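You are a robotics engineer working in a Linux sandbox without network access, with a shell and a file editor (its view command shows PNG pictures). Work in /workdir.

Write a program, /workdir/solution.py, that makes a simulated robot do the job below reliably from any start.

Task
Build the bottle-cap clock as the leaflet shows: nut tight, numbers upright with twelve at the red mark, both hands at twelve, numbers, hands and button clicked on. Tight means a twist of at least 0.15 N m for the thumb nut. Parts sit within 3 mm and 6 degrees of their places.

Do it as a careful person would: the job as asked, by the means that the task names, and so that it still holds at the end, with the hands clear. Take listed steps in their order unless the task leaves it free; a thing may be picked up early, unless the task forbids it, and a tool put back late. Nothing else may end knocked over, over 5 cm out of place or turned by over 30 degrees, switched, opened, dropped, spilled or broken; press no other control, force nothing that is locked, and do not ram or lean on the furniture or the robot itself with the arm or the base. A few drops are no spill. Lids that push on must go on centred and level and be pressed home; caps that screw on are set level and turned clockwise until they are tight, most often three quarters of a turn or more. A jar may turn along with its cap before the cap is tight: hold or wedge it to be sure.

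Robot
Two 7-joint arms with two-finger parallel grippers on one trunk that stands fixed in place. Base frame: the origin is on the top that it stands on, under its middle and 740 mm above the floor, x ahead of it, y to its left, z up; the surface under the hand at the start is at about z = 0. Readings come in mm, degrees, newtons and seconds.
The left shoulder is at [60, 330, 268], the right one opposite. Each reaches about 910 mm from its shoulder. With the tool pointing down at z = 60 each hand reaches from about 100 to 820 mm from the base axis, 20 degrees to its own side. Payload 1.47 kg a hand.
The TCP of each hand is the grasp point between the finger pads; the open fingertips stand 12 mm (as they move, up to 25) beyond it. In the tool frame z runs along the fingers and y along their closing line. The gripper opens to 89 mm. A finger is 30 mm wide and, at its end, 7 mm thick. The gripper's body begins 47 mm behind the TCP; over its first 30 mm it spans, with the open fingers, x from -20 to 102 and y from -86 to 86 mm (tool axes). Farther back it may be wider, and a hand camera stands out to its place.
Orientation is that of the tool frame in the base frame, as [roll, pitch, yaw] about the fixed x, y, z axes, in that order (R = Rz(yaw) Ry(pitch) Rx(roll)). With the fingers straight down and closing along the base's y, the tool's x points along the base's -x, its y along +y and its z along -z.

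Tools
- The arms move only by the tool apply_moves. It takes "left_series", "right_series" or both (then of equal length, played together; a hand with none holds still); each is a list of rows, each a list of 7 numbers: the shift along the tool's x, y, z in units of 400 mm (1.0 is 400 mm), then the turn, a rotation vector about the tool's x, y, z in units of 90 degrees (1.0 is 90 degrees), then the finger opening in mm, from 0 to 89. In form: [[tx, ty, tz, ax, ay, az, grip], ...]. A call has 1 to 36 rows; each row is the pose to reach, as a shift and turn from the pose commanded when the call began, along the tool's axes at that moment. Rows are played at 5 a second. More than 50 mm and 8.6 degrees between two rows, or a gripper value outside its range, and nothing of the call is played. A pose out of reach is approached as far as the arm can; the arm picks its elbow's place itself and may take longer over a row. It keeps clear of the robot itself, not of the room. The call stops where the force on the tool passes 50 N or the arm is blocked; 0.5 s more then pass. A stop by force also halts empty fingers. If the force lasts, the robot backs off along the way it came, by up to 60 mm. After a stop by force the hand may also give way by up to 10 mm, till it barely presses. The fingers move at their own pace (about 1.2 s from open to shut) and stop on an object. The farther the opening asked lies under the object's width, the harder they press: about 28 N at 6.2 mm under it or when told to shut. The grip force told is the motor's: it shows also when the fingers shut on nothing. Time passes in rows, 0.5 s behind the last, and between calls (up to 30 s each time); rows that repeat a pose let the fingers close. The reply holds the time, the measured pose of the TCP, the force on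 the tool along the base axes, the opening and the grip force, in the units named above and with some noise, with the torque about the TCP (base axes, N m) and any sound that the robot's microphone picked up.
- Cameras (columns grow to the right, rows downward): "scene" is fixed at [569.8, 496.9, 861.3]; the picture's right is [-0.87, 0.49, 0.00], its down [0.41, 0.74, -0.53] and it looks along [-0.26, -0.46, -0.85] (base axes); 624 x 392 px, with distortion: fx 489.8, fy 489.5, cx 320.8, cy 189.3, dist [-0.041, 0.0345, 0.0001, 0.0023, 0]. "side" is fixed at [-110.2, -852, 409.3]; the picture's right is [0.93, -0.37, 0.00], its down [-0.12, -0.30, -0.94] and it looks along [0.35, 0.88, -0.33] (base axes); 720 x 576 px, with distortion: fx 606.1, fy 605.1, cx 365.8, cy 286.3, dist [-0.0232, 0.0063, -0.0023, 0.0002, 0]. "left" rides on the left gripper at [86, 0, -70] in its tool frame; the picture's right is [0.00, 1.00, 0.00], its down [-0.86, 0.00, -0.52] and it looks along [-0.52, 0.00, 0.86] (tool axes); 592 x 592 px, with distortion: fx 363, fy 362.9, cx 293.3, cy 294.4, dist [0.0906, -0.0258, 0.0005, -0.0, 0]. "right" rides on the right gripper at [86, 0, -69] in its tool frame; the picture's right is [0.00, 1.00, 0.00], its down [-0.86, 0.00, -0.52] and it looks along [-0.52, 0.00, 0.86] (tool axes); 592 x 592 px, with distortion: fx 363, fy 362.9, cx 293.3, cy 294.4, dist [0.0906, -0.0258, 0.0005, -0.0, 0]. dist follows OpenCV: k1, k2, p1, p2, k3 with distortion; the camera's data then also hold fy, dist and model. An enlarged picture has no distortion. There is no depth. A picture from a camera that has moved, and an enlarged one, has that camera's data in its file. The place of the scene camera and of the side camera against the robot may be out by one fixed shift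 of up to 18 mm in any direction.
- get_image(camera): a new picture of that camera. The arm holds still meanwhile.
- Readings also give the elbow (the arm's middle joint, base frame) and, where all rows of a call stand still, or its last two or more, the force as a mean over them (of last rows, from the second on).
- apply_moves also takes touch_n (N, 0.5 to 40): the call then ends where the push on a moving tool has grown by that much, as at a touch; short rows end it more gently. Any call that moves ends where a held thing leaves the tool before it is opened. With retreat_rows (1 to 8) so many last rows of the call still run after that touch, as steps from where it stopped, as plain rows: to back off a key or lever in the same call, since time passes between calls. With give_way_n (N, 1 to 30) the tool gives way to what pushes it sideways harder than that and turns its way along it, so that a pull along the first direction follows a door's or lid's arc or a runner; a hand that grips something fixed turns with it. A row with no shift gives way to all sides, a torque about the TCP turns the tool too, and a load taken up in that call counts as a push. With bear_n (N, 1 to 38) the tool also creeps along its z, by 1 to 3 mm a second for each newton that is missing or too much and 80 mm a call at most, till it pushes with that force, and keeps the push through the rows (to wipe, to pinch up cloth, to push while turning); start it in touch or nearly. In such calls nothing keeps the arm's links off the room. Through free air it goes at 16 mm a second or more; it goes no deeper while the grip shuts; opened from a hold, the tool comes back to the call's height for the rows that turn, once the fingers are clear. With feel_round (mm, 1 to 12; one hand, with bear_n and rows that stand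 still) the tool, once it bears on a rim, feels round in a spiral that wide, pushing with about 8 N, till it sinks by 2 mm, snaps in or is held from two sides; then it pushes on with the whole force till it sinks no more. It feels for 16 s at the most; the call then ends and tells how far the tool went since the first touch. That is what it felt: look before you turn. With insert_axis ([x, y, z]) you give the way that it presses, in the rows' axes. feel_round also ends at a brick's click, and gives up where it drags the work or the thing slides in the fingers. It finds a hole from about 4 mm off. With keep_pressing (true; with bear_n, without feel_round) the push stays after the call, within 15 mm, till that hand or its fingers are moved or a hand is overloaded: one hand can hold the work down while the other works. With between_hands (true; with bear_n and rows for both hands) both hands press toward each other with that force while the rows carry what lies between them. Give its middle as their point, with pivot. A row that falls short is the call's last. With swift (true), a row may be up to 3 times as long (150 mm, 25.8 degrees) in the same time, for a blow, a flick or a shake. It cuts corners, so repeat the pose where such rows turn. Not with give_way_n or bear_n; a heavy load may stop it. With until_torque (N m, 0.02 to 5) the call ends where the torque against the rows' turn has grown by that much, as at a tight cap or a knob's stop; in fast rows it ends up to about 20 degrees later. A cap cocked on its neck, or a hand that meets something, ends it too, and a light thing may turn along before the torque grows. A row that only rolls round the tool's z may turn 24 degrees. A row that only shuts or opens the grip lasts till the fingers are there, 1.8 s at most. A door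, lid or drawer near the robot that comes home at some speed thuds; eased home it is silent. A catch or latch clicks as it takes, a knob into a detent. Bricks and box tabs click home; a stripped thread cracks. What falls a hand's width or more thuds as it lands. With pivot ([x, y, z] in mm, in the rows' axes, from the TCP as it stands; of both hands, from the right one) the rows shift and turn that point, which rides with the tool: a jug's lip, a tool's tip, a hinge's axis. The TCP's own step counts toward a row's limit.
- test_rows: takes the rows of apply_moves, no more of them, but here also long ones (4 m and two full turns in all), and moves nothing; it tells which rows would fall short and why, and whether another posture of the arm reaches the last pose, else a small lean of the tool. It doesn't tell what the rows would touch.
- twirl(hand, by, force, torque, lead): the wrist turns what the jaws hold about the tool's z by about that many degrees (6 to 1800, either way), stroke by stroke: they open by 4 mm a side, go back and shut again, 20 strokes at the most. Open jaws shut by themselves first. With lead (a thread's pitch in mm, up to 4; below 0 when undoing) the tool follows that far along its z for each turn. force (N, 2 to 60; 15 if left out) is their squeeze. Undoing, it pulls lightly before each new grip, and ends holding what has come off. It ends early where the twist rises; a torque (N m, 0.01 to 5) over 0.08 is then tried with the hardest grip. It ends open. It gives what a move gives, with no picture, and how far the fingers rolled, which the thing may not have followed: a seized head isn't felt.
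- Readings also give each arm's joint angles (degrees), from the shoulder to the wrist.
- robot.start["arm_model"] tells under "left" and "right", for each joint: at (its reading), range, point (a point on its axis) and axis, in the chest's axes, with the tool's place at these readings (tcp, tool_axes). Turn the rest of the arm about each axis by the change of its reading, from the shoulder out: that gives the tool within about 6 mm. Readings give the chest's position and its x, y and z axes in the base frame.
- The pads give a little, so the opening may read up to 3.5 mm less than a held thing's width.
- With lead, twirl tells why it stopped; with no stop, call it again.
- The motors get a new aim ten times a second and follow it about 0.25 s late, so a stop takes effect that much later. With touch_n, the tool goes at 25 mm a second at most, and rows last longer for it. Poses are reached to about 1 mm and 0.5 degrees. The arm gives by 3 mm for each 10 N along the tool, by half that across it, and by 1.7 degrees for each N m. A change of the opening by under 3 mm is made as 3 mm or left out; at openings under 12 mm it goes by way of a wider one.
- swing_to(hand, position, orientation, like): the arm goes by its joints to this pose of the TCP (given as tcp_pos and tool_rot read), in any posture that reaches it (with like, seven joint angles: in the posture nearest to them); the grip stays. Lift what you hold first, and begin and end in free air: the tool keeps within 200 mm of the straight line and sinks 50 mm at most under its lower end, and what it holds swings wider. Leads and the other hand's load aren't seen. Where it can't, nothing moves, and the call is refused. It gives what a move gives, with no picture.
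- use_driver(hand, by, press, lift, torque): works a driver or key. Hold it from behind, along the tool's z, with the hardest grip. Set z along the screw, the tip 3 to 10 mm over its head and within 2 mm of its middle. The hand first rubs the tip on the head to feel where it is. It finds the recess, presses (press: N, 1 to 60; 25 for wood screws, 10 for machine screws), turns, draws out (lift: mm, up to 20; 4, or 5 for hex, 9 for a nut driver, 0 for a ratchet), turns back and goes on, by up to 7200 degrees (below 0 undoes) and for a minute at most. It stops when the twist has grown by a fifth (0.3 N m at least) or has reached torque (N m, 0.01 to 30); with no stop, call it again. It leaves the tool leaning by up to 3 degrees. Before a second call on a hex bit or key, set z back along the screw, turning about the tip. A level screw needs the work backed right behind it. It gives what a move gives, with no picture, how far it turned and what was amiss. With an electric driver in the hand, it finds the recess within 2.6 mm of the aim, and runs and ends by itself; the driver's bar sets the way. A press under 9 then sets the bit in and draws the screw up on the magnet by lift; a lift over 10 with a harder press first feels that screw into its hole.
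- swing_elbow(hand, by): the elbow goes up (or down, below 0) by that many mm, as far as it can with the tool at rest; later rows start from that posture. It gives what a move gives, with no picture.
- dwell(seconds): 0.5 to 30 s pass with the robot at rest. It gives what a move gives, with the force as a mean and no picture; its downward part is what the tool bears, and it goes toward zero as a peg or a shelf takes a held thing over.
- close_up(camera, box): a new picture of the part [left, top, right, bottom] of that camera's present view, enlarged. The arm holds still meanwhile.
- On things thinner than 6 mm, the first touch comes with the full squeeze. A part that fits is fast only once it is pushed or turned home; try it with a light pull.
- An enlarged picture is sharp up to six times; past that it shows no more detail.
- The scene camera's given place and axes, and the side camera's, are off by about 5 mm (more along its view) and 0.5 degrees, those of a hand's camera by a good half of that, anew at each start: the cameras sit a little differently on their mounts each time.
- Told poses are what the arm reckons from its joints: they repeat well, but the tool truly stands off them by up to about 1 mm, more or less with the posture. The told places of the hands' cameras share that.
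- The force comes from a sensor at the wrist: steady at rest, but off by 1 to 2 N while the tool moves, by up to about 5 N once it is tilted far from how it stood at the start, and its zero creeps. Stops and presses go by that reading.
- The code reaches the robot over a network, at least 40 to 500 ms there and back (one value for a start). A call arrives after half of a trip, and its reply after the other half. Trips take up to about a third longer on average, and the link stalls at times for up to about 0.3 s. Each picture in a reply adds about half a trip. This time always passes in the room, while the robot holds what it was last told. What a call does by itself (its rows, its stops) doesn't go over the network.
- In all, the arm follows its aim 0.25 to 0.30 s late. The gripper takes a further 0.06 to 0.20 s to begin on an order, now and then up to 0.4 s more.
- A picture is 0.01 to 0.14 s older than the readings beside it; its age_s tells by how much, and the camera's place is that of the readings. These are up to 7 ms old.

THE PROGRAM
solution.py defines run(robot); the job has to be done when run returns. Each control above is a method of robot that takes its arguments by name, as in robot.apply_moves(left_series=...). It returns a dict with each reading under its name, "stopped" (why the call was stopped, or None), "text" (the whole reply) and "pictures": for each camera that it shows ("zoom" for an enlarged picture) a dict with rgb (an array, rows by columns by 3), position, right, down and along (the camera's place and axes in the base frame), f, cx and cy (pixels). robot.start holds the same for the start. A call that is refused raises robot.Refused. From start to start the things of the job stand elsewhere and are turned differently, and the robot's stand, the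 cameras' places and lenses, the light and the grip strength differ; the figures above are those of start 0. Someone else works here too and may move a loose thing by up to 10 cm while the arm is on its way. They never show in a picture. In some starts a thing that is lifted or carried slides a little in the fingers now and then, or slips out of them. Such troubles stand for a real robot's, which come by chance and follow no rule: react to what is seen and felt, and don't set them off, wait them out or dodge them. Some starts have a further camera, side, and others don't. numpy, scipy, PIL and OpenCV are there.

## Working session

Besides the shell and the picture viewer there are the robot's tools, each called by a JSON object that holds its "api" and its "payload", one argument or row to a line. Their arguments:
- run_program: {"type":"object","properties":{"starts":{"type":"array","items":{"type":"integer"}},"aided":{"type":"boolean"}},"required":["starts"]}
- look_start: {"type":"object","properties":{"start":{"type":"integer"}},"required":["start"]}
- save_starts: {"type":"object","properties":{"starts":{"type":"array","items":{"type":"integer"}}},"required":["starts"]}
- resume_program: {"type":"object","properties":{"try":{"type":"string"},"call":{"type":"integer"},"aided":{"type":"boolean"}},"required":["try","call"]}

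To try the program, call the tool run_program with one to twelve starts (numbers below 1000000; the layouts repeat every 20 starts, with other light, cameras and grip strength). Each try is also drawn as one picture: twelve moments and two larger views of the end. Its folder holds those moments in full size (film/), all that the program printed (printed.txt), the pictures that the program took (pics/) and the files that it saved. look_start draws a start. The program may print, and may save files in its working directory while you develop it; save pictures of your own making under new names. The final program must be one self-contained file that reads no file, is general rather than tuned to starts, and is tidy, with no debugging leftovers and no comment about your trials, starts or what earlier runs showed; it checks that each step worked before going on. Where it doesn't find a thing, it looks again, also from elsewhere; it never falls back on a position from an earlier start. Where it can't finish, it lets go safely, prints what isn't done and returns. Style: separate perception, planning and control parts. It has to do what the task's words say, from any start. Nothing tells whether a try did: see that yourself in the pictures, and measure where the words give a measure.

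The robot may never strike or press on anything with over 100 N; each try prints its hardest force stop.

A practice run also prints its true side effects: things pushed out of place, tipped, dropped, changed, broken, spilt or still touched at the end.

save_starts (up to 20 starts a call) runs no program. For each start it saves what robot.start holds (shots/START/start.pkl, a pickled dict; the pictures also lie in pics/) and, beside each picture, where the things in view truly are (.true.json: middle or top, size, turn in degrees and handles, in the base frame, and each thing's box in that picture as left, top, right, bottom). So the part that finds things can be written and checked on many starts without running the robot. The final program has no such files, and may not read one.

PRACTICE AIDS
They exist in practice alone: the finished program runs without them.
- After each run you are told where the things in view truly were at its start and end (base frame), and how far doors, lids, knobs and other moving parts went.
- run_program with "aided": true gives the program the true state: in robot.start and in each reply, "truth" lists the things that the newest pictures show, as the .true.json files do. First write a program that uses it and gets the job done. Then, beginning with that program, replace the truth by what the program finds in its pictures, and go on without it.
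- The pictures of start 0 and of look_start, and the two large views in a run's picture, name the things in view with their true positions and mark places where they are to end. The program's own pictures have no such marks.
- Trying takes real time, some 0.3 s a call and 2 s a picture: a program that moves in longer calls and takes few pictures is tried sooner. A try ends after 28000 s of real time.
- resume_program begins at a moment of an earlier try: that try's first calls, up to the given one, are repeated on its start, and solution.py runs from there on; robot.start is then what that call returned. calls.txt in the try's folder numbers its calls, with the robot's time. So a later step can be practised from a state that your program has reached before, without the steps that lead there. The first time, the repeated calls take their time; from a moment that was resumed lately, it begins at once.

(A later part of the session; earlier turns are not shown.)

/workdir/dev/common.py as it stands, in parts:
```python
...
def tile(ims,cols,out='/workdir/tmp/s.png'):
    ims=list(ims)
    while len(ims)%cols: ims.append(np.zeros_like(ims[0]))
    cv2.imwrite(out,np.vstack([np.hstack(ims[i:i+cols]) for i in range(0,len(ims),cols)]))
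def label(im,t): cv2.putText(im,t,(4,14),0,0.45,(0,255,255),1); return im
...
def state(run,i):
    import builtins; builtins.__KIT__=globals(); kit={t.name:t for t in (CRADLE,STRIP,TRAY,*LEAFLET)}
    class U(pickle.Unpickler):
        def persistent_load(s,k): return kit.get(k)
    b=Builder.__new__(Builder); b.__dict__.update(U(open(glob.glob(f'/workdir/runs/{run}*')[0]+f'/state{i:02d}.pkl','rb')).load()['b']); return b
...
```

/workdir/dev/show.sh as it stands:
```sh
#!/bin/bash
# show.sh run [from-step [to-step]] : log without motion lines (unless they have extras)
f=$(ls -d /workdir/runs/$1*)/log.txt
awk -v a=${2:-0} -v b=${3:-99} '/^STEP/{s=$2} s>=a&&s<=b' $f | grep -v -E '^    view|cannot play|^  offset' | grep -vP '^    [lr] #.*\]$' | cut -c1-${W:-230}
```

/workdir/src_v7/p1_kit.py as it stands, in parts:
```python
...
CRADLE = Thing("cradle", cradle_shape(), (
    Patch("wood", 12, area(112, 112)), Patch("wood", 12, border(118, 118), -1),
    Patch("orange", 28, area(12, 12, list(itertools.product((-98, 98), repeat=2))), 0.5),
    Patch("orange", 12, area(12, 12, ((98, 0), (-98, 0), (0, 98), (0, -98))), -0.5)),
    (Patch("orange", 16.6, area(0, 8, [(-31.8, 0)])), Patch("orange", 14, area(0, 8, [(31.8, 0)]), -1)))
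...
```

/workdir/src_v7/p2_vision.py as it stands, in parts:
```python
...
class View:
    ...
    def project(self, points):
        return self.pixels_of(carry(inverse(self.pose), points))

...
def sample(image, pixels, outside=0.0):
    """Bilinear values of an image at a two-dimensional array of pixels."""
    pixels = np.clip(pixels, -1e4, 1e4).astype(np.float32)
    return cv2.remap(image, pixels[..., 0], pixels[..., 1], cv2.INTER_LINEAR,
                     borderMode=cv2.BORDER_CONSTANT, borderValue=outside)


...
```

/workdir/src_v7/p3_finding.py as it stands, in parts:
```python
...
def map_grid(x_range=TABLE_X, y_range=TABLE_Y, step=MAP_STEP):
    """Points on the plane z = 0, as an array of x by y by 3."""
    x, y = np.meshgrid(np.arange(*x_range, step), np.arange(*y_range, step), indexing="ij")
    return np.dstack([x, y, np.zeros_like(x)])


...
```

{"api": "run_program", "payload": {
  "starts": [123,126,129,134,136,137,120,121,122,124,125,127]
}}

```text
start 123: the program ran to its end; ended at 1325 s after 821 calls; force stops 0; side effects: none; picture: runs/053_start123/film.png
truly, at the start (base frame, mm): clock movement middle [117.0, 162.0, 29.0], turned 140.0 degrees; clock face board middle [390.0, 461.0, 42.0], turned -58.0 degrees; steel washer middle [386.0, -19.0, 21.0], turned -90.0 degrees; number cap middle [108.0, -52.0, 26.0], turned -51.0 degrees; number cap middle [131.0, -98.0, 26.0], turned -88.0 degrees; number cap middle [155.0, -144.0, 26.0], turned -58.0 degrees; number cap middle [179.0, -190.0, 26.0], turned -33.0 degrees; number cap middle [154.0, -28.0, 26.0], turned -73.0 degrees; number cap middle [178.0, -74.0, 26.0], turned -45.0 degrees; number cap middle [201.0, -120.0, 26.0], turned -95.0 degrees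; number cap middle [225.0, -167.0, 26.0], turned -55.0 degrees; number cap middle [200.0, -4.0, 26.0], turned -78.0 degrees; number cap middle [224.0, -50.0, 26.0], turned -39.0 degrees; number cap middle [248.0, -97.0, 26.0], turned -69.0 degrees; number cap middle [271.0, -143.0, 26.0], turned -28.0 degrees; thumb nut middle [467.0, -65.0, 11.0], turned -84.0 degrees
truly, at the end (base frame, mm): clock movement middle [357.0, 149.0, 41.0], turned -91.0 degrees; clock face board middle [344.0, 149.0, 35.0], turned -90.0 degrees; steel washer middle [345.0, 149.0, 34.0], turned -82.0 degrees; number cap middle [273.0, 190.0, 40.0], turned -90.0 degrees; number cap middle [386.0, 79.0, 40.0], turned -90.0 degrees; number cap middle [415.0, 191.0, 40.0], turned -90.0 degrees; number cap middle [304.0, 78.0, 40.0], turned -90.0 degrees; number cap middle [344.0, 231.0, 40.0], turned -90.0 degrees; number cap middle [426.0, 150.0, 40.0], turned -90.0 degrees; number cap middle [273.0, 108.0, 40.0], turned -90.0 degrees; number cap middle [415.0, 109.0, 40.0], turned -90.0 degrees; number cap middle [345.0, 67.0, 40.0], turned -90.0 degrees; number cap middle [385.0, 221.0, 40.0], turned -90.0 degrees; number cap middle [262.0, 149.0, 40.0], turned -89.0 degrees; number cap middle [303.0, 220.0, 40.0], turned -89.0 degrees; thumb nut middle [345.0, 150.0, 39.0], turned -112.0 degrees
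Setback: the hour hand does not show under the fingers.
Setback: the hour hand does not show under the fingers.
The clock is built.

start 126: the program ran to its end; ended at 1669 s after 947 calls; force stops 0; side effects: none; picture: runs/053_start126/film.png
truly, at the start (base frame, mm): clock movement middle [206.0, 379.0, 29.0], turned -64.0 degrees; clock face board middle [438.0, 469.0, 42.0], turned -100.0 degrees; steel washer middle [435.0, 31.0, 21.0], turned -90.0 degrees; number cap middle [236.0, 8.0, 26.0], turned -115.0 degrees; number cap middle [205.0, -34.0, 26.0], turned -152.0 degrees; number cap middle [174.0, -75.0, 26.0], turned -122.0 degrees; number cap middle [143.0, -117.0, 26.0], turned -97.0 degrees; number cap middle [278.0, -23.0, 26.0], turned -137.0 degrees; number cap middle [247.0, -65.0, 26.0], turned -109.0 degrees; number cap middle [216.0, -107.0, 26.0], turned -159.0 degrees; number cap middle [185.0, -148.0, 26.0], turned -119.0 degrees; number cap middle [320.0, -54.0, 26.0], turned -142.0 degrees; number cap middle [289.0, -96.0, 26.0], turned -103.0 degrees; number cap middle [258.0, -138.0, 26.0], turned -133.0 degrees; number cap middle [226.0, -179.0, 26.0], turned -92.0 degrees; thumb nut middle [541.0, 68.0, 5.0], turned 162.0 degrees
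truly, at the end (base frame, mm): clock movement middle [357.0, 200.0, 41.0], turned -91.0 degrees; clock face board middle [345.0, 200.0, 35.0], turned -90.0 degrees; steel washer middle [345.0, 200.0, 34.0], turned -95.0 degrees; number cap middle [274.0, 240.0, 40.0], turned -90.0 degrees; number cap middle [387.0, 129.0, 40.0], turned -90.0 degrees; number cap middle [416.0, 241.0, 40.0], turned -92.0 degrees; number cap middle [305.0, 128.0, 40.0], turned -90.0 degrees; number cap middle [345.0, 282.0, 40.0], turned -90.0 degrees; number cap middle [427.0, 200.0, 40.0], turned -90.0 degrees; number cap middle [275.0, 158.0, 40.0], turned -90.0 degrees; number cap middle [417.0, 159.0, 40.0], turned -90.0 degrees; number cap middle [346.0, 118.0, 40.0], turned -90.0 degrees; number cap middle [386.0, 271.0, 40.0], turned -90.0 degrees; number cap middle [263.0, 199.0, 40.0], turned -89.0 degrees; number cap middle [304.0, 270.0, 40.0], turned -89.0 degrees; thumb nut middle [345.0, 200.0, 39.0], turned -143.0 degrees
Setback: the movement does not sit in the fingers as it was taken.
Setback: the right arm was stopped in row 5 (right hand): the held thing left the tool.
Setback: the cap 11 catches above its seat.
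The clock is built.

start 129: the program ran to its end; ended at 1220 s after 779 calls; force stops 0; side effects: none; picture: runs/053_start129/film.png
truly, at the start (base frame, mm): clock movement middle [215.0, 521.0, 29.0], turned 102.0 degrees; clock face board middle [426.0, 433.0, 42.0], turned -75.0 degrees; steel washer middle [390.0, -43.0, 21.0], turned -76.0 degrees; number cap middle [104.0, -4.0, 26.0], turned -47.0 degrees; number cap middle [130.0, -49.0, 26.0], turned -84.0 degrees; number cap middle [157.0, -94.0, 26.0], turned -54.0 degrees; number cap middle [184.0, -138.0, 26.0], turned -29.0 degrees; number cap middle [148.0, 22.0, 26.0], turned -69.0 degrees; number cap middle [175.0, -22.0, 26.0], turned -41.0 degrees; number cap middle [202.0, -67.0, 26.0], turned -91.0 degrees; number cap middle [228.0, -112.0, 26.0], turned -51.0 degrees; number cap middle [193.0, 49.0, 26.0], turned -74.0 degrees; number cap middle [220.0, 4.0, 26.0], turned -35.0 degrees; number cap middle [246.0, -40.0, 26.0], turned -65.0 degrees; number cap middle [273.0, -85.0, 26.0], turned -24.0 degrees; thumb nut middle [532.0, 87.0, 5.0], turned 167.0 degrees
truly, at the end (base frame, mm): clock movement middle [357.0, 200.0, 41.0], turned -91.0 degrees; clock face board middle [344.0, 201.0, 35.0], turned -90.0 degrees; steel washer middle [344.0, 200.0, 34.0], turned -52.0 degrees; number cap middle [273.0, 242.0, 40.0], turned -90.0 degrees; number cap middle [385.0, 130.0, 40.0], turned -90.0 degrees; number cap middle [415.0, 242.0, 40.0], turned -90.0 degrees; number cap middle [303.0, 130.0, 40.0], turned -91.0 degrees; number cap middle [344.0, 283.0, 40.0], turned -90.0 degrees; number cap middle [426.0, 201.0, 40.0], turned -90.0 degrees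; number cap middle [273.0, 160.0, 40.0], turned -90.0 degrees; number cap middle [415.0, 160.0, 40.0], turned -90.0 degrees; number cap middle [344.0, 119.0, 40.0], turned -90.0 degrees; number cap middle [385.0, 272.0, 40.0], turned -90.0 degrees; number cap middle [262.0, 201.0, 40.0], turned -90.0 degrees; number cap middle [303.0, 272.0, 40.0], turned -90.0 degrees; thumb nut middle [345.0, 200.0, 39.0], turned -144.0 degrees
The clock is built.

start 134: the program ran to its end; ended at 1546 s after 923 calls; force stops 0; side effects: none; picture: runs/053_start134/film.png
truly, at the start (base frame, mm): clock movement middle [175.0, 318.0, 29.0], turned -119.0 degrees; clock face board middle [433.0, 293.0, 42.0], turned -74.0 degrees; steel washer middle [457.0, -120.0, 21.0], turned -88.0 degrees; number cap middle [252.0, -161.0, 26.0], turned -102.0 degrees; number cap middle [231.0, -208.0, 26.0], turned -139.0 degrees; number cap middle [210.0, -256.0, 26.0], turned -109.0 degrees; number cap middle [189.0, -304.0, 26.0], turned -84.0 degrees; number cap middle [300.0, -182.0, 26.0], turned -124.0 degrees; number cap middle [278.0, -230.0, 26.0], turned -96.0 degrees; number cap middle [257.0, -277.0, 26.0], turned -146.0 degrees; number cap middle [236.0, -325.0, 26.0], turned -106.0 degrees; number cap middle [347.0, -203.0, 26.0], turned -129.0 degrees; number cap middle [326.0, -251.0, 26.0], turned -90.0 degrees; number cap middle [305.0, -298.0, 26.0], turned -120.0 degrees; number cap middle [284.0, -346.0, 26.0], turned -79.0 degrees; thumb nut middle [496.0, -136.0, 15.0], turned 167.0 degrees
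truly, at the end (base frame, mm): clock movement middle [357.0, 50.0, 41.0], turned -91.0 degrees; clock face board middle [345.0, 49.0, 35.0], turned -90.0 degrees; steel washer middle [344.0, 50.0, 34.0], turned -51.0 degrees; number cap middle [273.0, 90.0, 40.0], turned -90.0 degrees; number cap middle [386.0, -22.0, 40.0], turned -90.0 degrees; number cap middle [415.0, 90.0, 40.0], turned -90.0 degrees; number cap middle [304.0, -22.0, 40.0], turned -90.0 degrees; number cap middle [344.0, 131.0, 40.0], turned -90.0 degrees; number cap middle [427.0, 49.0, 40.0], turned -90.0 degrees; number cap middle [274.0, 8.0, 40.0], turned -90.0 degrees; number cap middle [416.0, 8.0, 40.0], turned -90.0 degrees; number cap middle [345.0, -33.0, 40.0], turned -90.0 degrees; number cap middle [385.0, 120.0, 40.0], turned -90.0 degrees; number cap middle [263.0, 49.0, 40.0], turned -90.0 degrees; number cap middle [303.0, 120.0, 40.0], turned -90.0 degrees; thumb nut middle [345.0, 50.0, 39.0], turned 156.0 degrees
Setback: the right arm was stopped in row 17 (right hand): the held thing left the tool.
Setback: the cap 1 is not in the fingers; they read 23.8 mm.
Setback: the right arm was stopped in row 9 (right hand): the held thing left the tool.
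The clock is built.

start 136: the program ran to its end; ended at 1475 s after 758 calls; force stops 0; side effects: none; picture: runs/053_start136/film.png
truly, at the start (base frame, mm): clock movement middle [61.0, 224.0, 29.0], turned -62.0 degrees; clock face board middle [430.0, 442.0, 42.0], turned -71.0 degrees; steel washer middle [444.0, -82.0, 21.0], turned -90.0 degrees; number cap middle [237.0, -83.0, 26.0], turned -97.0 degrees; number cap middle [220.0, -132.0, 26.0], turned -134.0 degrees; number cap middle [203.0, -182.0, 26.0], turned -104.0 degrees; number cap middle [186.0, -231.0, 26.0], turned -79.0 degrees; number cap middle [286.0, -100.0, 26.0], turned -119.0 degrees; number cap middle [269.0, -149.0, 26.0], turned -91.0 degrees; number cap middle [252.0, -198.0, 26.0], turned -141.0 degrees; number cap middle [235.0, -248.0, 26.0], turned -101.0 degrees; number cap middle [335.0, -117.0, 26.0], turned -124.0 degrees; number cap middle [318.0, -166.0, 26.0], turned -85.0 degrees; number cap middle [301.0, -215.0, 26.0], turned -115.0 degrees; number cap middle [284.0, -265.0, 26.0], turned -74.0 degrees; thumb nut middle [575.0, -153.0, 5.0], turned 10.0 degrees
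truly, at the end (base frame, mm): clock movement middle [357.0, 100.0, 41.0], turned -90.0 degrees; clock face board middle [345.0, 100.0, 35.0], turned -90.0 degrees; steel washer middle [345.0, 100.0, 34.0], turned -68.0 degrees; number cap middle [274.0, 141.0, 40.0], turned -90.0 degrees; number cap middle [386.0, 29.0, 40.0], turned -90.0 degrees; number cap middle [416.0, 141.0, 40.0], turned -90.0 degrees; number cap middle [304.0, 29.0, 40.0], turned -90.0 degrees; number cap middle [345.0, 182.0, 40.0], turned -91.0 degrees; number cap middle [427.0, 100.0, 40.0], turned -90.0 degrees; number cap middle [274.0, 59.0, 40.0], turned -90.0 degrees; number cap middle [416.0, 59.0, 40.0], turned -90.0 degrees; number cap middle [345.0, 18.0, 40.0], turned -90.0 degrees; number cap middle [386.0, 171.0, 40.0], turned -90.0 degrees; number cap middle [263.0, 100.0, 40.0], turned -90.0 degrees; number cap middle [304.0, 171.0, 40.0], turned -90.0 degrees; thumb nut middle [345.0, 100.0, 39.0], turned 158.0 degrees
The clock is built.

start 137: the program ran to its end; ended at 1518 s after 823 calls; force stops 0; side effects: none; picture: runs/053_start137/film.png
truly, at the start (base frame, mm): clock movement middle [84.0, 169.0, 29.0], turned -20.0 degrees; clock face board middle [391.0, 311.0, 42.0], turned -83.0 degrees; steel washer middle [429.0, -113.0, 21.0], turned -96.0 degrees; number cap middle [154.0, -47.0, 26.0], turned -86.0 degrees; number cap middle [147.0, -98.0, 26.0], turned -123.0 degrees; number cap middle [140.0, -150.0, 26.0], turned -93.0 degrees; number cap middle [133.0, -201.0, 26.0], turned -68.0 degrees; number cap middle [206.0, -54.0, 26.0], turned -108.0 degrees; number cap middle [198.0, -106.0, 26.0], turned -80.0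 degrees; number cap middle [191.0, -157.0, 26.0], turned -130.0 degrees; number cap middle [184.0, -209.0, 26.0], turned -90.0 degrees; number cap middle [257.0, -61.0, 26.0], turned -113.0 degrees; number cap middle [250.0, -113.0, 26.0], turned -74.0 degrees; number cap middle [243.0, -164.0, 26.0], turned -104.0 degrees; number cap middle [236.0, -216.0, 26.0], turned -63.0 degrees; thumb nut middle [495.0, -200.0, 11.0], turned -115.0 degrees
truly, at the end (base frame, mm): clock movement middle [356.0, 100.0, 41.0], turned -90.0 degrees; clock face board middle [345.0, 100.0, 35.0], turned -90.0 degrees; steel washer middle [345.0, 100.0, 34.0], turned -76.0 degrees; number cap middle [274.0, 141.0, 40.0], turned -91.0 degrees; number cap middle [386.0, 29.0, 40.0], turned -90.0 degrees; number cap middle [416.0, 141.0, 40.0], turned -90.0 degrees; number cap middle [304.0, 29.0, 40.0], turned -90.0 degrees; number cap middle [345.0, 182.0, 40.0], turned -90.0 degrees; number cap middle [427.0, 100.0, 40.0], turned -90.0 degrees; number cap middle [274.0, 59.0, 40.0], turned -90.0 degrees; number cap middle [416.0, 59.0, 40.0], turned -90.0 degrees; number cap middle [345.0, 18.0, 40.0], turned -90.0 degrees; number cap middle [386.0, 171.0, 40.0], turned -90.0 degrees; number cap middle [263.0, 100.0, 40.0], turned -90.0 degrees; number cap middle [304.0, 171.0, 40.0], turned -90.0 degrees; thumb nut middle [344.0, 100.0, 39.0], turned 7.0 degrees
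Setback: the hour hand is no longer where it was.
The clock is built.

start 120: the program ran to its end; ended at 1321 s after 759 calls; force stops 0; side effects: none; picture: runs/053_start120/film.png
truly, at the start (base frame, mm): clock movement middle [99.0, 153.0, 29.0], turned -100.0 degrees; clock face board middle [394.0, 296.0, 42.0], turned -98.0 degrees; steel washer middle [445.0, -140.0, 21.0], turned -90.0 degrees; number cap middle [184.0, -187.0, 26.0], turned -58.0 degrees; number cap middle [202.0, -236.0, 26.0], turned -95.0 degrees; number cap middle [220.0, -285.0, 26.0], turned -65.0 degrees; number cap middle [239.0, -334.0, 26.0], turned -40.0 degrees; number cap middle [233.0, -169.0, 26.0], turned -80.0 degrees; number cap middle [251.0, -218.0, 26.0], turned -52.0 degrees; number cap middle [269.0, -267.0, 26.0], turned -102.0 degrees; number cap middle [287.0, -316.0, 26.0], turned -62.0 degrees; number cap middle [281.0, -151.0, 26.0], turned -85.0 degrees; number cap middle [300.0, -200.0, 26.0], turned -46.0 degrees; number cap middle [318.0, -249.0, 26.0], turned -76.0 degrees; number cap middle [336.0, -297.0, 26.0], turned -35.0 degrees; thumb nut middle [525.0, -51.0, 5.0], turned -140.0 degrees
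truly, at the end (base frame, mm): clock face board middle [344.0, 49.0, 35.0], turned -90.0 degrees; steel washer middle [345.0, 50.0, 34.0], turned -52.0 degrees; number cap middle [273.0, 90.0, 40.0], turned -91.0 degrees; number cap middle [386.0, -22.0, 40.0], turned -90.0 degrees; number cap middle [415.0, 90.0, 40.0], turned -90.0 degrees; number cap middle [304.0, -22.0, 40.0], turned -90.0 degrees; number cap middle [344.0, 131.0, 40.0], turned -90.0 degrees; number cap middle [426.0, 49.0, 40.0], turned -90.0 degrees; number cap middle [273.0, 8.0, 40.0], turned -90.0 degrees; number cap middle [416.0, 8.0, 40.0], turned -90.0 degrees; number cap middle [345.0, -33.0, 40.0], turned -90.0 degrees; number cap middle [385.0, 120.0, 40.0], turned -89.0 degrees; number cap middle [262.0, 49.0, 40.0], turned -90.0 degrees; number cap middle [303.0, 120.0, 40.0], turned -90.0 degrees; thumb nut middle [345.0, 50.0, 39.0], turned 160.0 degrees; hour hand middle [364.0, 50.0, 51.0], turned -89.0 degrees
The clock is built.

start 121: the program ran to its end; ended at 1317 s after 708 calls; force stops 0; side effects: none; picture: runs/053_start121/film.png
truly, at the start (base frame, mm): clock movement middle [188.0, 215.0, 29.0], turned 120.0 degrees; clock face board middle [396.0, 296.0, 42.0], turned -64.0 degrees; steel washer middle [419.0, -177.0, 21.0], turned -93.0 degrees; number cap middle [202.0, -202.0, 26.0], turned -75.0 degrees; number cap middle [205.0, -254.0, 26.0], turned -112.0 degrees; number cap middle [209.0, -306.0, 26.0], turned -82.0 degrees; number cap middle [212.0, -358.0, 26.0], turned -57.0 degrees; number cap middle [254.0, -199.0, 26.0], turned -97.0 degrees; number cap middle [257.0, -251.0, 26.0], turned -69.0 degrees;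 number cap middle [260.0, -303.0, 26.0], turned -119.0 degrees; number cap middle [264.0, -355.0, 26.0], turned -79.0 degrees; number cap middle [306.0, -196.0, 26.0], turned -102.0 degrees; number cap middle [309.0, -248.0, 26.0], turned -63.0 degrees; number cap middle [312.0, -300.0, 26.0], turned -93.0 degrees; number cap middle [315.0, -352.0, 26.0], turned -52.0 degrees; thumb nut middle [478.0, -215.0, 15.0], turned -102.0 degrees
truly, at the end (base frame, mm): clock movement middle [356.0, -1.0, 41.0], turned -90.0 degrees; clock face board middle [344.0, 0.0, 35.0], turned -90.0 degrees; steel washer middle [345.0, -1.0, 34.0], turned -68.0 degrees; number cap middle [273.0, 40.0, 40.0], turned -90.0 degrees; number cap middle [386.0, -71.0, 40.0], turned -90.0 degrees; number cap middle [415.0, 41.0, 40.0], turned -90.0 degrees; number cap middle [304.0, -72.0, 40.0], turned -89.0 degrees; number cap middle [344.0, 82.0, 40.0], turned -90.0 degrees; number cap middle [426.0, 0.0, 40.0], turned -90.0 degrees; number cap middle [274.0, -42.0, 40.0], turned -90.0 degrees; number cap middle [416.0, -41.0, 40.0], turned -90.0 degrees; number cap middle [345.0, -82.0, 40.0], turned -90.0 degrees; number cap middle [385.0, 71.0, 40.0], turned -90.0 degrees; number cap middle [262.0, -1.0, 40.0], turned -89.0 degrees; number cap middle [303.0, 70.0, 40.0], turned -89.0 degrees; thumb nut middle [344.0, -1.0, 39.0], turned -81.0 degrees
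The clock is built.

start 122: the program ran to its end; ended at 1165 s after 695 calls; force stops 0; side effects: none; picture: runs/053_start122/film.png
truly, at the start (base frame, mm): clock movement middle [140.0, 148.0, 29.0], turned 24.0 degrees; clock face board middle [326.0, 283.0, 42.0], turned -89.0 degrees; steel washer middle [411.0, -170.0, 21.0], turned -89.0 degrees; number cap middle [164.0, -215.0, 26.0], turned -62.0 degrees; number cap middle [178.0, -265.0, 26.0], turned -99.0 degrees; number cap middle [193.0, -315.0, 26.0], turned -69.0 degrees; number cap middle [207.0, -365.0, 26.0], turned -44.0 degrees; number cap middle [214.0, -201.0, 26.0], turned -84.0 degrees; number cap middle [228.0, -251.0, 26.0], turned -56.0 degrees; number cap middle [243.0, -301.0, 26.0], turned -106.0 degrees; number cap middle [257.0, -351.0, 26.0], turned -66.0 degrees; number cap middle [264.0, -186.0, 26.0], turned -89.0 degrees; number cap middle [278.0, -236.0, 26.0], turned -50.0 degrees; number cap middle [293.0, -287.0, 26.0], turned -80.0 degrees; number cap middle [307.0, -337.0, 26.0], turned -39.0 degrees; thumb nut middle [477.0, -228.0, 15.0], turned 104.0 degrees
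truly, at the end (base frame, mm): clock movement middle [357.0, -1.0, 41.0], turned -91.0 degrees; clock face board middle [344.0, 0.0, 35.0], turned -90.0 degrees; steel washer middle [344.0, -1.0, 34.0], turned -67.0 degrees; number cap middle [273.0, 40.0, 40.0], turned -90.0 degrees; number cap middle [386.0, -71.0, 40.0], turned -90.0 degrees; number cap middle [415.0, 41.0, 40.0], turned -90.0 degrees; number cap middle [304.0, -71.0, 40.0], turned -90.0 degrees; number cap middle [344.0, 82.0, 40.0], turned -90.0 degrees; number cap middle [426.0, 0.0, 40.0], turned -90.0 degrees; number cap middle [274.0, -42.0, 40.0], turned -90.0 degrees; number cap middle [416.0, -41.0, 40.0], turned -90.0 degrees; number cap middle [345.0, -82.0, 40.0], turned -90.0 degrees; number cap middle [385.0, 71.0, 40.0], turned -90.0 degrees; number cap middle [262.0, -1.0, 40.0], turned -90.0 degrees; number cap middle [303.0, 71.0, 40.0], turned -90.0 degrees; thumb nut middle [345.0, -1.0, 39.0], turned 67.0 degrees
The clock is built.

start 124: the program ran to its end; ended at 1512 s after 893 calls; force stops 0; side effects: none; picture: runs/053_start124/film.png
truly, at the start (base frame, mm): clock movement middle [117.0, 47.0, 29.0], turned -154.0 degrees; clock face board middle [401.0, 387.0, 42.0], turned -114.0 degrees; steel washer middle [457.0, -112.0, 21.0], turned -81.0 degrees; number cap middle [156.0, -54.0, 26.0], turned -82.0 degrees; number cap middle [152.0, -106.0, 26.0], turned -119.0 degrees; number cap middle [149.0, -158.0, 26.0], turned -89.0 degrees; number cap middle [145.0, -210.0, 26.0], turned -64.0 degrees; number cap middle [207.0, -57.0, 26.0], turned -104.0 degrees; number cap middle [204.0, -109.0, 26.0], turned -76.0 degrees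; number cap middle [201.0, -161.0, 26.0], turned -126.0 degrees; number cap middle [197.0, -213.0, 26.0], turned -86.0 degrees; number cap middle [259.0, -61.0, 26.0], turned -109.0 degrees; number cap middle [256.0, -113.0, 26.0], turned -70.0 degrees; number cap middle [252.0, -165.0, 26.0], turned -100.0 degrees; number cap middle [249.0, -216.0, 26.0], turned -59.0 degrees; thumb nut middle [520.0, -153.0, 15.0], turned -174.0 degrees
truly, at the end (base frame, mm): clock movement middle [357.0, 100.0, 41.0], turned -91.0 degrees; clock face board middle [345.0, 100.0, 35.0], turned -90.0 degrees; steel washer middle [345.0, 100.0, 34.0], turned -67.0 degrees; number cap middle [274.0, 141.0, 40.0], turned -90.0 degrees; number cap middle [386.0, 29.0, 40.0], turned -90.0 degrees; number cap middle [416.0, 141.0, 40.0], turned -90.0 degrees; number cap middle [304.0, 29.0, 40.0], turned -90.0 degrees; number cap middle [345.0, 182.0, 40.0], turned -90.0 degrees; number cap middle [427.0, 100.0, 40.0], turned -90.0 degrees; number cap middle [274.0, 59.0, 40.0], turned -90.0 degrees; number cap middle [416.0, 59.0, 40.0], turned -90.0 degrees; number cap middle [345.0, 18.0, 40.0], turned -90.0 degrees; number cap middle [386.0, 171.0, 40.0], turned -90.0 degrees; number cap middle [263.0, 100.0, 40.0], turned -90.0 degrees; number cap middle [304.0, 171.0, 40.0], turned -90.0 degrees; thumb nut middle [345.0, 100.0, 39.0], turned -179.0 degrees
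Setback: the minute hand is no longer where it was.
Setback: the minute hand is no longer where it was.
Setback: the minute hand is no longer where it was.
The clock is built.

start 125: the program ran to its end; ended at 1145 s after 693 calls; force stops 0; side effects: none; picture: runs/053_start125/film.png
truly, at the start (base frame, mm): clock movement middle [160.0, 28.0, 29.0], turned 6.0 degrees; clock face board middle [370.0, 182.0, 42.0], turned -103.0 degrees; steel washer middle [408.0, -218.0, 21.0], turned -86.0 degrees; number cap middle [205.0, -221.0, 26.0], turned -85.0 degrees; number cap middle [199.0, -273.0, 26.0], turned -122.0 degrees; number cap middle [193.0, -325.0, 26.0], turned -92.0 degrees; number cap middle [186.0, -376.0, 26.0], turned -67.0 degrees; number cap middle [257.0, -228.0, 26.0], turned -107.0 degrees; number cap middle [251.0, -279.0, 26.0], turned -79.0 degrees; number cap middle [244.0, -331.0, 26.0], turned -129.0 degrees; number cap middle [238.0, -382.0, 26.0], turned -89.0 degrees; number cap middle [309.0, -234.0, 26.0], turned -112.0 degrees; number cap middle [302.0, -286.0, 26.0], turned -73.0 degrees; number cap middle [296.0, -337.0, 26.0], turned -103.0 degrees; number cap middle [290.0, -389.0, 26.0], turned -62.0 degrees; thumb nut middle [477.0, -280.0, 15.0], turned 73.0 degrees
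truly, at the end (base frame, mm): clock movement middle [357.0, -51.0, 41.0], turned -91.0 degrees; clock face board middle [344.0, -50.0, 35.0], turned -90.0 degrees; steel washer middle [344.0, -50.0, 34.0], turned -67.0 degrees; number cap middle [273.0, -9.0, 40.0], turned -90.0 degrees; number cap middle [385.0, -121.0, 40.0], turned -90.0 degrees; number cap middle [415.0, -9.0, 40.0], turned -90.0 degrees; number cap middle [303.0, -121.0, 40.0], turned -90.0 degrees; number cap middle [344.0, 32.0, 40.0], turned -90.0 degrees; number cap middle [426.0, -50.0, 40.0], turned -91.0 degrees; number cap middle [273.0, -91.0, 40.0], turned -90.0 degrees; number cap middle [415.0, -91.0, 40.0], turned -90.0 degrees; number cap middle [344.0, -132.0, 40.0], turned -90.0 degrees; number cap middle [385.0, 21.0, 40.0], turned -90.0 degrees; number cap middle [262.0, -50.0, 40.0], turned -90.0 degrees; number cap middle [303.0, 21.0, 40.0], turned -90.0 degrees; thumb nut middle [345.0, -50.0, 39.0], turned 98.0 degrees
The clock is built.

start 127: the program ran to its end; ended at 438 s after 224 calls; force stops 6, the hardest at 59 N; side effects: none; picture: runs/053_start127/film.png
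truly, at the start (base frame, mm): clock movement middle [107.0, -107.0, 29.0], turned -5.0 degrees; clock face board middle [379.0, -72.0, 42.0], turned -94.0 degrees; steel washer middle [414.0, -515.0, 21.0], turned -91.0 degrees; number cap middle [201.0, -483.0, 26.0], turned -117.0 degrees; number cap middle [168.0, -523.0, 26.0], turned -154.0 degrees; number cap middle [136.0, -564.0, 26.0], turned -124.0 degrees; number cap middle [103.0, -605.0, 26.0], turned -99.0 degrees; number cap middle [241.0, -515.0, 26.0], turned -139.0 degrees; number cap middle [209.0, -556.0, 26.0], turned -111.0 degrees; number cap middle [176.0, -596.0, 26.0], turned -161.0 degrees; number cap middle [144.0, -637.0, 26.0], turned -121.0 degrees; number cap middle [282.0, -547.0, 26.0], turned -144.0 degrees; number cap middle [249.0, -588.0, 26.0], turned -105.0 degrees; number cap middle [217.0, -629.0, 26.0], turned -135.0 degrees; number cap middle [185.0, -669.0, 26.0], turned -94.0 degrees; thumb nut middle [466.0, -539.0, 15.0], turned -161.0 degrees
truly, at the end (base frame, mm): clock movement middle [78.0, -200.0, 29.0], turned -10.0 degrees; clock face board middle [379.0, -72.0, 42.0], turned -94.0 degrees; steel washer middle [414.0, -515.0, 21.0], turned -91.0 degrees; number cap middle [201.0, -483.0, 26.0], turned -117.0 degrees; number cap middle [168.0, -523.0, 26.0], turned -154.0 degrees; number cap middle [136.0, -564.0, 26.0], turned -124.0 degrees; number cap middle [103.0, -605.0, 26.0], turned -99.0 degrees; number cap middle [241.0, -515.0, 26.0], turned -139.0 degrees; number cap middle [209.0, -556.0, 26.0], turned -111.0 degrees; number cap middle [176.0, -596.0, 26.0], turned -161.0 degrees; number cap middle [144.0, -637.0, 26.0], turned -121.0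 degrees; number cap middle [282.0, -547.0, 26.0], turned -144.0 degrees; number cap middle [249.0, -588.0, 26.0], turned -105.0 degrees; number cap middle [217.0, -629.0, 26.0], turned -135.0 degrees; number cap middle [185.0, -669.0, 26.0], turned -94.0 degrees; thumb nut middle [466.0, -539.0, 15.0], turned -161.0 degrees
Setback: the left arm was stopped in row 10 (left hand): the force on the tool passed its limit at 57 N (the readings are from after the stop).
Setback: the left arm was stopped in row 27 (left hand): the force on the tool passed its limit at 50 N (the readings are from after the stop).
Setback: the left arm was stopped in row 4 (left hand): the force on the tool passed its limit at 52 N (the readings are from after the stop).
Setback: the left arm was stopped in row 26 (left hand): the force on the tool passed its limit at 50 N (the readings are from after the stop).
Setback: the left arm found no clear way up.
Setback: the left arm was stopped in row 15 (left hand): the arm was blocked (forearm on something outside).
Setback: the left arm was stopped in row 10 (left hand): the force on the tool passed its limit at 59 N (the readings are from after the stop).
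Setback: the left arm was stopped in row 10 (left hand): the force on the tool passed its limit at 57 N (the readings are from after the stop).
Giving up: a step failed 8 times.
Not fitted: movement, board, washer, nut, cap 12, cap 3, cap 6, cap 9, cap 1, cap 4, cap 7, cap 10, cap 2, cap 5, cap 8, cap 11, hour hand, minute hand, button.
```

```bash
cd /workdir; W=250 dev/show.sh 053_start127 | grep -v 'agree cradle \[[0-9]*\] ' | head -70
```

```text
STEP 0 get_bearings after call 0 real 0
  large cradle [345.64, -303.98, 0.0, 0.12, 0.0]
  large board [379.81, -73.44, 35.0, -4.43, 0.0]
  large tray [191.94, -582.09, 0.0, -38.46, 0.0]
  large strip [433.59, -610.87, 0.0, -91.14, 0.0]
STEP 1 movement after call 18 real 25
 > search movement
 > locate movement [103.77, -117.91, 4.0]
  lens [1.73, -0.7, 2.63, -0.1, 0.31, -0.03] [-0.02, 0.03]
  agree cradle [6, 7, 8, 9, 10] [345.28, -299.59, 0.0, 0.11, 0.14] 0.87
  near movement [11, 12, 13] None shown False cpu 7.37
 > locate movement [353.81, 431.6, 4.0]
  lens [-2.51, 1.66, 5.93, 0.25, 0.38, 0.03] [-0.06, 0.01]
  agree cradle [14, 15, 16, 17, 18] [344.63, -300.05, 0.0, 0.23, 0.14] 0.86
    l #71 139.2 [365.7, 415.9, 119.1, 64.0, 7.3] w 88.8 F [-0.7, 1.1, 0.2] stops so far: 1, the hardest at 57 N stopped in row 10 (left hand): the force on the tool passed its limit at 57 N (the readings are from after the stop); the commanded pose i
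PRINT Setback: the left arm was stopped in row 10 (left hand): the force on the tool passed its limit at 57 N (the readings are from after the stop).
 > let_go
    l #72 140.3 [365.3, 414.1, 118.4, 65.7, 5.0] w 88.8 F [0.6, -1.1, -0.1] stops so far: 1, the hardest at 57 N
    l #73 141.4 [365.3, 414.1, 118.4, 65.7, 5.1] w 88.8 F [0.4, -1.3, -0.3] stops so far: 1, the hardest at 57 N
    l #75 143.2 [369.8, 412.4, 168.2, 65.8, 4.9] w 88.8 F [0.0, -0.3, 0.0] stops so far: 1, the hardest at 57 N
    l #77 145.0 [368.8, 409.7, 257.9, 65.1, 0.7] w 88.8 F [0.2, -7.3, -3.7] stops so far: 1, the hardest at 57 N
    l #78 146.9 [369.0, 409.8, 280.1, 14.4, 0.2] w 88.8 F [0.3, 0.1, -0.1] stops so far: 1, the hardest at 57 N
    l #79 148.0 [368.9, 409.7, 280.2, 14.5, 0.1] w 88.8 F [0.2, 0.0, -0.1] stops so far: 1, the hardest at 57 N
 > search movement
 > locate movement [103.44, -114.16, 4.0]
    l #80 149.2 [348.3, 360.3, 330.5, 6.1, 0.1] w 88.8 F [0.2, -0.1, -0.1] stops so far: 1, the hardest at 57 N
    l #81 150.3 [348.4, 360.5, 330.2, 6.2, 0.2] w 88.8 F [0.3, -0.3, 0.0] stops so far: 1, the hardest at 57 N
    r #83 158.4 [308.7, -290.0, 294.6, 66.6, 0.4] w 88.8 F [-0.4, 0.0, 0.5] stops so far: 1, the hardest at 57 N
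    r #84 165.5 [103.3, -113.9, 119.2, -176.3, 0.1] w 88.8 F [-0.1, 0.0, 0.6] stops so far: 1, the hardest at 57 N
    r #87 171.4 [103.8, -113.6, 119.2, 78.7, 0.0] w 88.8 F [-0.6, -0.1, 0.5] stops so far: 1, the hardest at 57 N
    r #90 176.1 [103.7, -113.7, 119.0, -11.5, 0.2] w 88.8 F [-0.3, 0.1, 0.4] stops so far: 1, the hardest at 57 N
  near movement [21, 22, 23] None shown False cpu 5.96
 > locate movement [353.05, 431.93, 4.0]
    r #93 184.8 [114.0, -65.1, 260.5, -11.4, 0.2] w 88.8 F [-0.4, -0.1, 0.2] stops so far: 1, the hardest at 57 N
    r #94 187.9 [135.5, -610.5, 330.1, -75.2, 0.2] w 88.8 F [-0.1, 0.3, 0.6] stops so far: 1, the hardest at 57 N
    r #95 189.1 [135.6, -610.5, 330.1, -75.1, 0.2] w 88.8 F [-0.1, 0.3, 0.6] stops so far: 1, the hardest at 57 N
    l #97 195.2 [362.7, 423.1, 209.4, 106.8, 12.2] w 88.8 F [-0.6, -1.4, -0.8] stops so far: 2, the hardest at 57 N stopped in row 27 (left hand): the force on the tool passed its limit at 50 N (the readings are from after the stop); the commanded po
PRINT Setback: the left arm was stopped in row 27 (left hand): the force on the tool passed its limit at 50 N (the readings are from after the stop).
 > let_go
    l #98 196.4 [362.6, 422.4, 209.8, 106.7, 10.5] w 88.8 F [0.0, -1.4, -0.5] stops so far: 2, the hardest at 57 N
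    l #100 198.4 [365.5, 414.9, 265.3, 107.2, 5.9] w 88.8 F [-2.0, -26.8, 6.3] stops so far: 2, the hardest at 57 N
    l #102 199.8 [355.9, 411.3, 268.8, 103.6, 5.6] w 88.8 F [-1.0, -0.5, -1.0] stops so far: 3, the hardest at 57 N stopped in row 4 (left hand): the force on the tool passed its limit at 52 N (the readings are from after the stop); the commanded pos
PRINT Setback: the left arm was stopped in row 4 (left hand): the force on the tool passed its limit at 52 N (the readings are from after the stop).
 > let_go
    l #103 201.0 [356.6, 409.4, 268.8, 103.8, 3.3] w 88.8 F [0.0, -0.1, 0.0] stops so far: 3, the hardest at 57 N
    l #104 203.4 [356.1, 409.6, 279.9, 15.1, 0.1] w 88.8 F [0.0, -0.1, -0.3] stops so far: 3, the hardest at 57 N
    l #105 204.6 [356.2, 409.5, 280.0, 15.2, 0.2] w 88.8 F [0.1, -0.2, -0.2] stops so far: 3, the hardest at 57 N
 > search movement
 > locate movement [103.44, -114.16, 4.0]
    l #106 205.7 [348.7, 359.7, 330.6, 5.9, 0.2] w 88.8 F [0.2, 0.0, 0.0] stops so far: 3, the hardest at 57 N
    l #107 206.8 [348.7, 359.9, 330.2, 6.0, 0.2] w 88.8 F [0.1, -0.1, -0.3] stops so far: 3, the hardest at 57 N
    r #109 215.3 [104.2, -114.2, 118.9, -11.3, 0.3] w 88.8 F [-0.4, -0.1, 0.2] stops so far: 3, the hardest at 57 N
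    r #110 216.2 [103.4, -113.9, 119.1, -11.4, 0.3] w 88.8 F [-0.2, -0.5, 0.3] stops so far: 3, the hardest at 57 N
    r #113 221.4 [103.1, -113.4, 118.9, 78.6, 0.2] w 88.8 F [-0.4, -0.2, 0.3] stops so far: 3, the hardest at 57 N
    r #116 227.3 [102.8, -114.1, 118.7, -176.4, 0.3] w 88.8 F [-0.1, -0.2, 0.2] stops so far: 3, the hardest at 57 N
  near movement [24, 25, 26] None shown False cpu 6.4
 > locate movement [353.05, 431.93, 4.0]
    r #119 236.2 [112.2, -65.4, 260.4, -176.4, 0.3] w 88.8 F [-0.4, 0.0, 0.3] stops so far: 3, the hardest at 57 N
    r #120 241.3 [135.6, -610.3, 329.9, -75.0, 0.1] w 88.8 F [-0.3, 0.0, 0.0] stops so far: 3, the hardest at 57 N
    r #121 242.4 [135.8, -610.1, 329.9, -74.9, 0.0] w 88.8 F [-0.3, 0.1, 0.0] stops so far: 3, the hardest at 57 N
    l #123 248.4 [363.2, 421.0, 218.4, 103.2, 11.1] w 88.8 F [-0.2, -1.2, 0.0] stops so far: 4, the hardest at 57 N stopped in row 26 (left hand): the force on the tool passed its limit at 50 N (the readings are from after the stop); the commanded po
PRINT Setback: the left arm was stopped in row 26 (left hand): the force on the tool passed its limit at 50 N (the readings are from after the stop).
 > let_go
    l #124 249.6 [364.5, 419.2, 218.9, 103.3, 9.4] w 88.8 F [0.4, -1.5, -0.5] stops so far: 4, the hardest at 57 N
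    l #126 251.6 [365.9, 412.5, 265.1, 103.6, 5.1] w 88.8 F [-2.2, -24.7, 6.2] stops so far: 4, the hardest at 57 N
    l #128 253.2 [354.9, 409.5, 267.0, 99.6, 3.9] w 88.8 F [12.6, -35.4, 13.4] stops so far: 4, the hardest at 57 N
    l #130 255.4 [405.8, 344.3, 260.6, 90.1, 8.9] w 88.8 F [0.5, 0.0, -0.1] stops so far: 4, the hardest at 57 N
PRINT Setback: the left arm found no clear way up.
 > let_go
    l #131 256.5 [405.8, 344.5, 260.7, 90.1, 8.9] w 88.8 F [0.6, 0.1, -0.2] stops so far: 4, the hardest at 57 N
```

View /workdir/runs/053_start127/film.png

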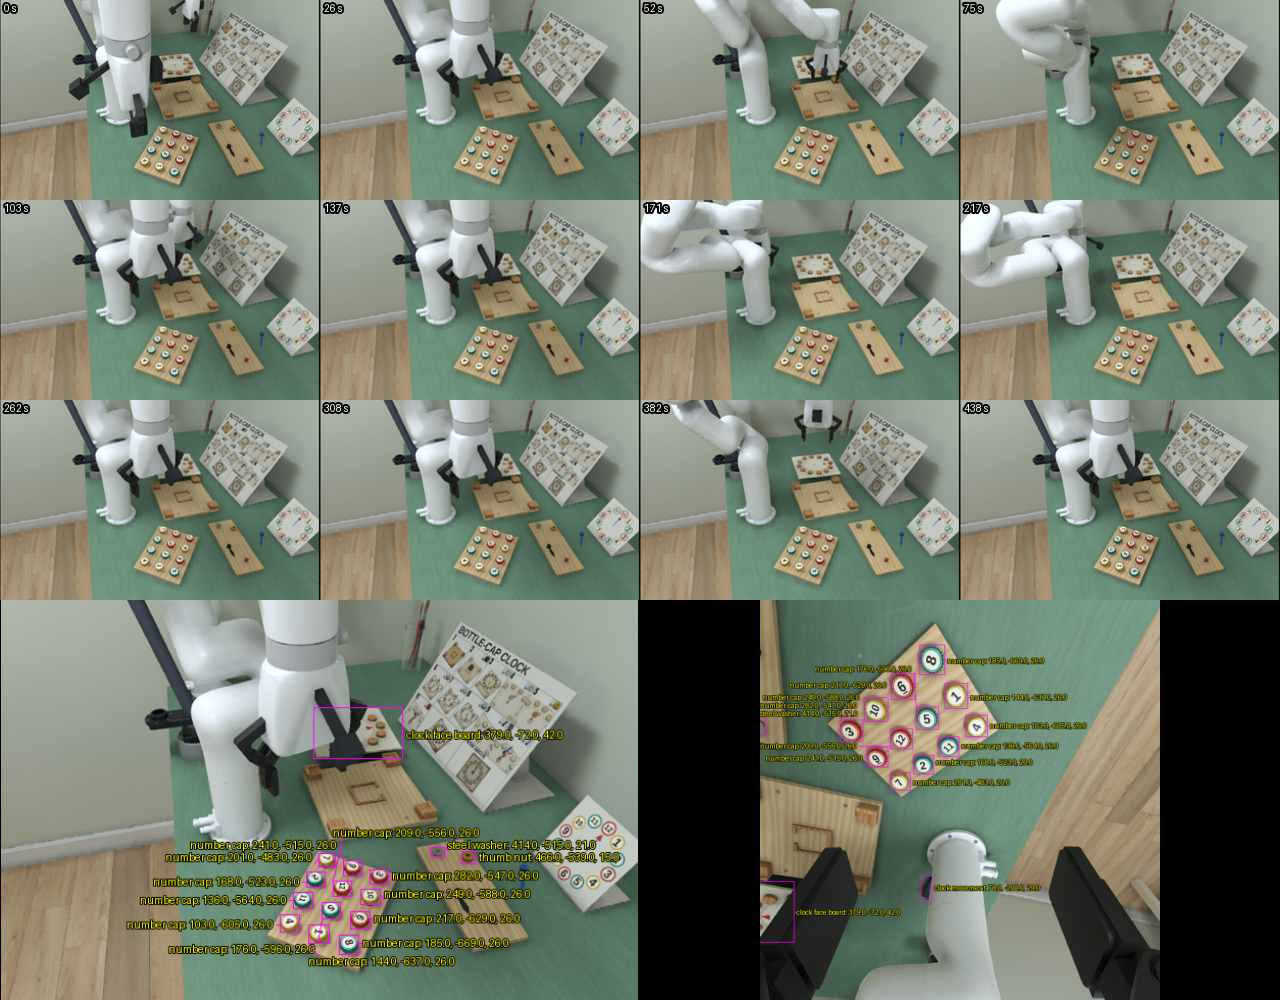

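```bash
cd /workdir && cat > tmp/tab.py <<'EOF'
exec(open('/workdir/dev/common.py').read())
ims=[]
for run in ('053_start127','053_start125','053_start137','053_start126'):
    b=state(run,1); cy=b.bench.poses[CRADLE][1,3]
    grid=map_grid((-300,900),(-1100,1000))
    tot=0;seen=0
    for v in b.overviews:
        px=v.project(grid); c=sample(v.clear.astype(np.float32),px)[...,None]; tot=tot+c*sample(v.rgb,px); seen=seen+c
    im=np.clip((tot/np.maximum(seen,1e-3))[:,:,::-1]*1.3,0,255).astype(np.uint8).copy()
    for y in (cy-800,cy+800): cv2.line(im,(int((y+1100)/4),0),(int((y+1100)/4),300),(0,0,255),1)
    for x in (-40,740): cv2.line(im,(0,int((x+300)/4)),(600,int((x+300)/4)),(0,0,255),1)
    ims.append(label(cv2.resize(im,None,fx=1.7,fy=1.7),run+' cy %.0f'%cy))
tile(ims,2)
EOF
python3 tmp/tab.py
```

```text
(no output)
```

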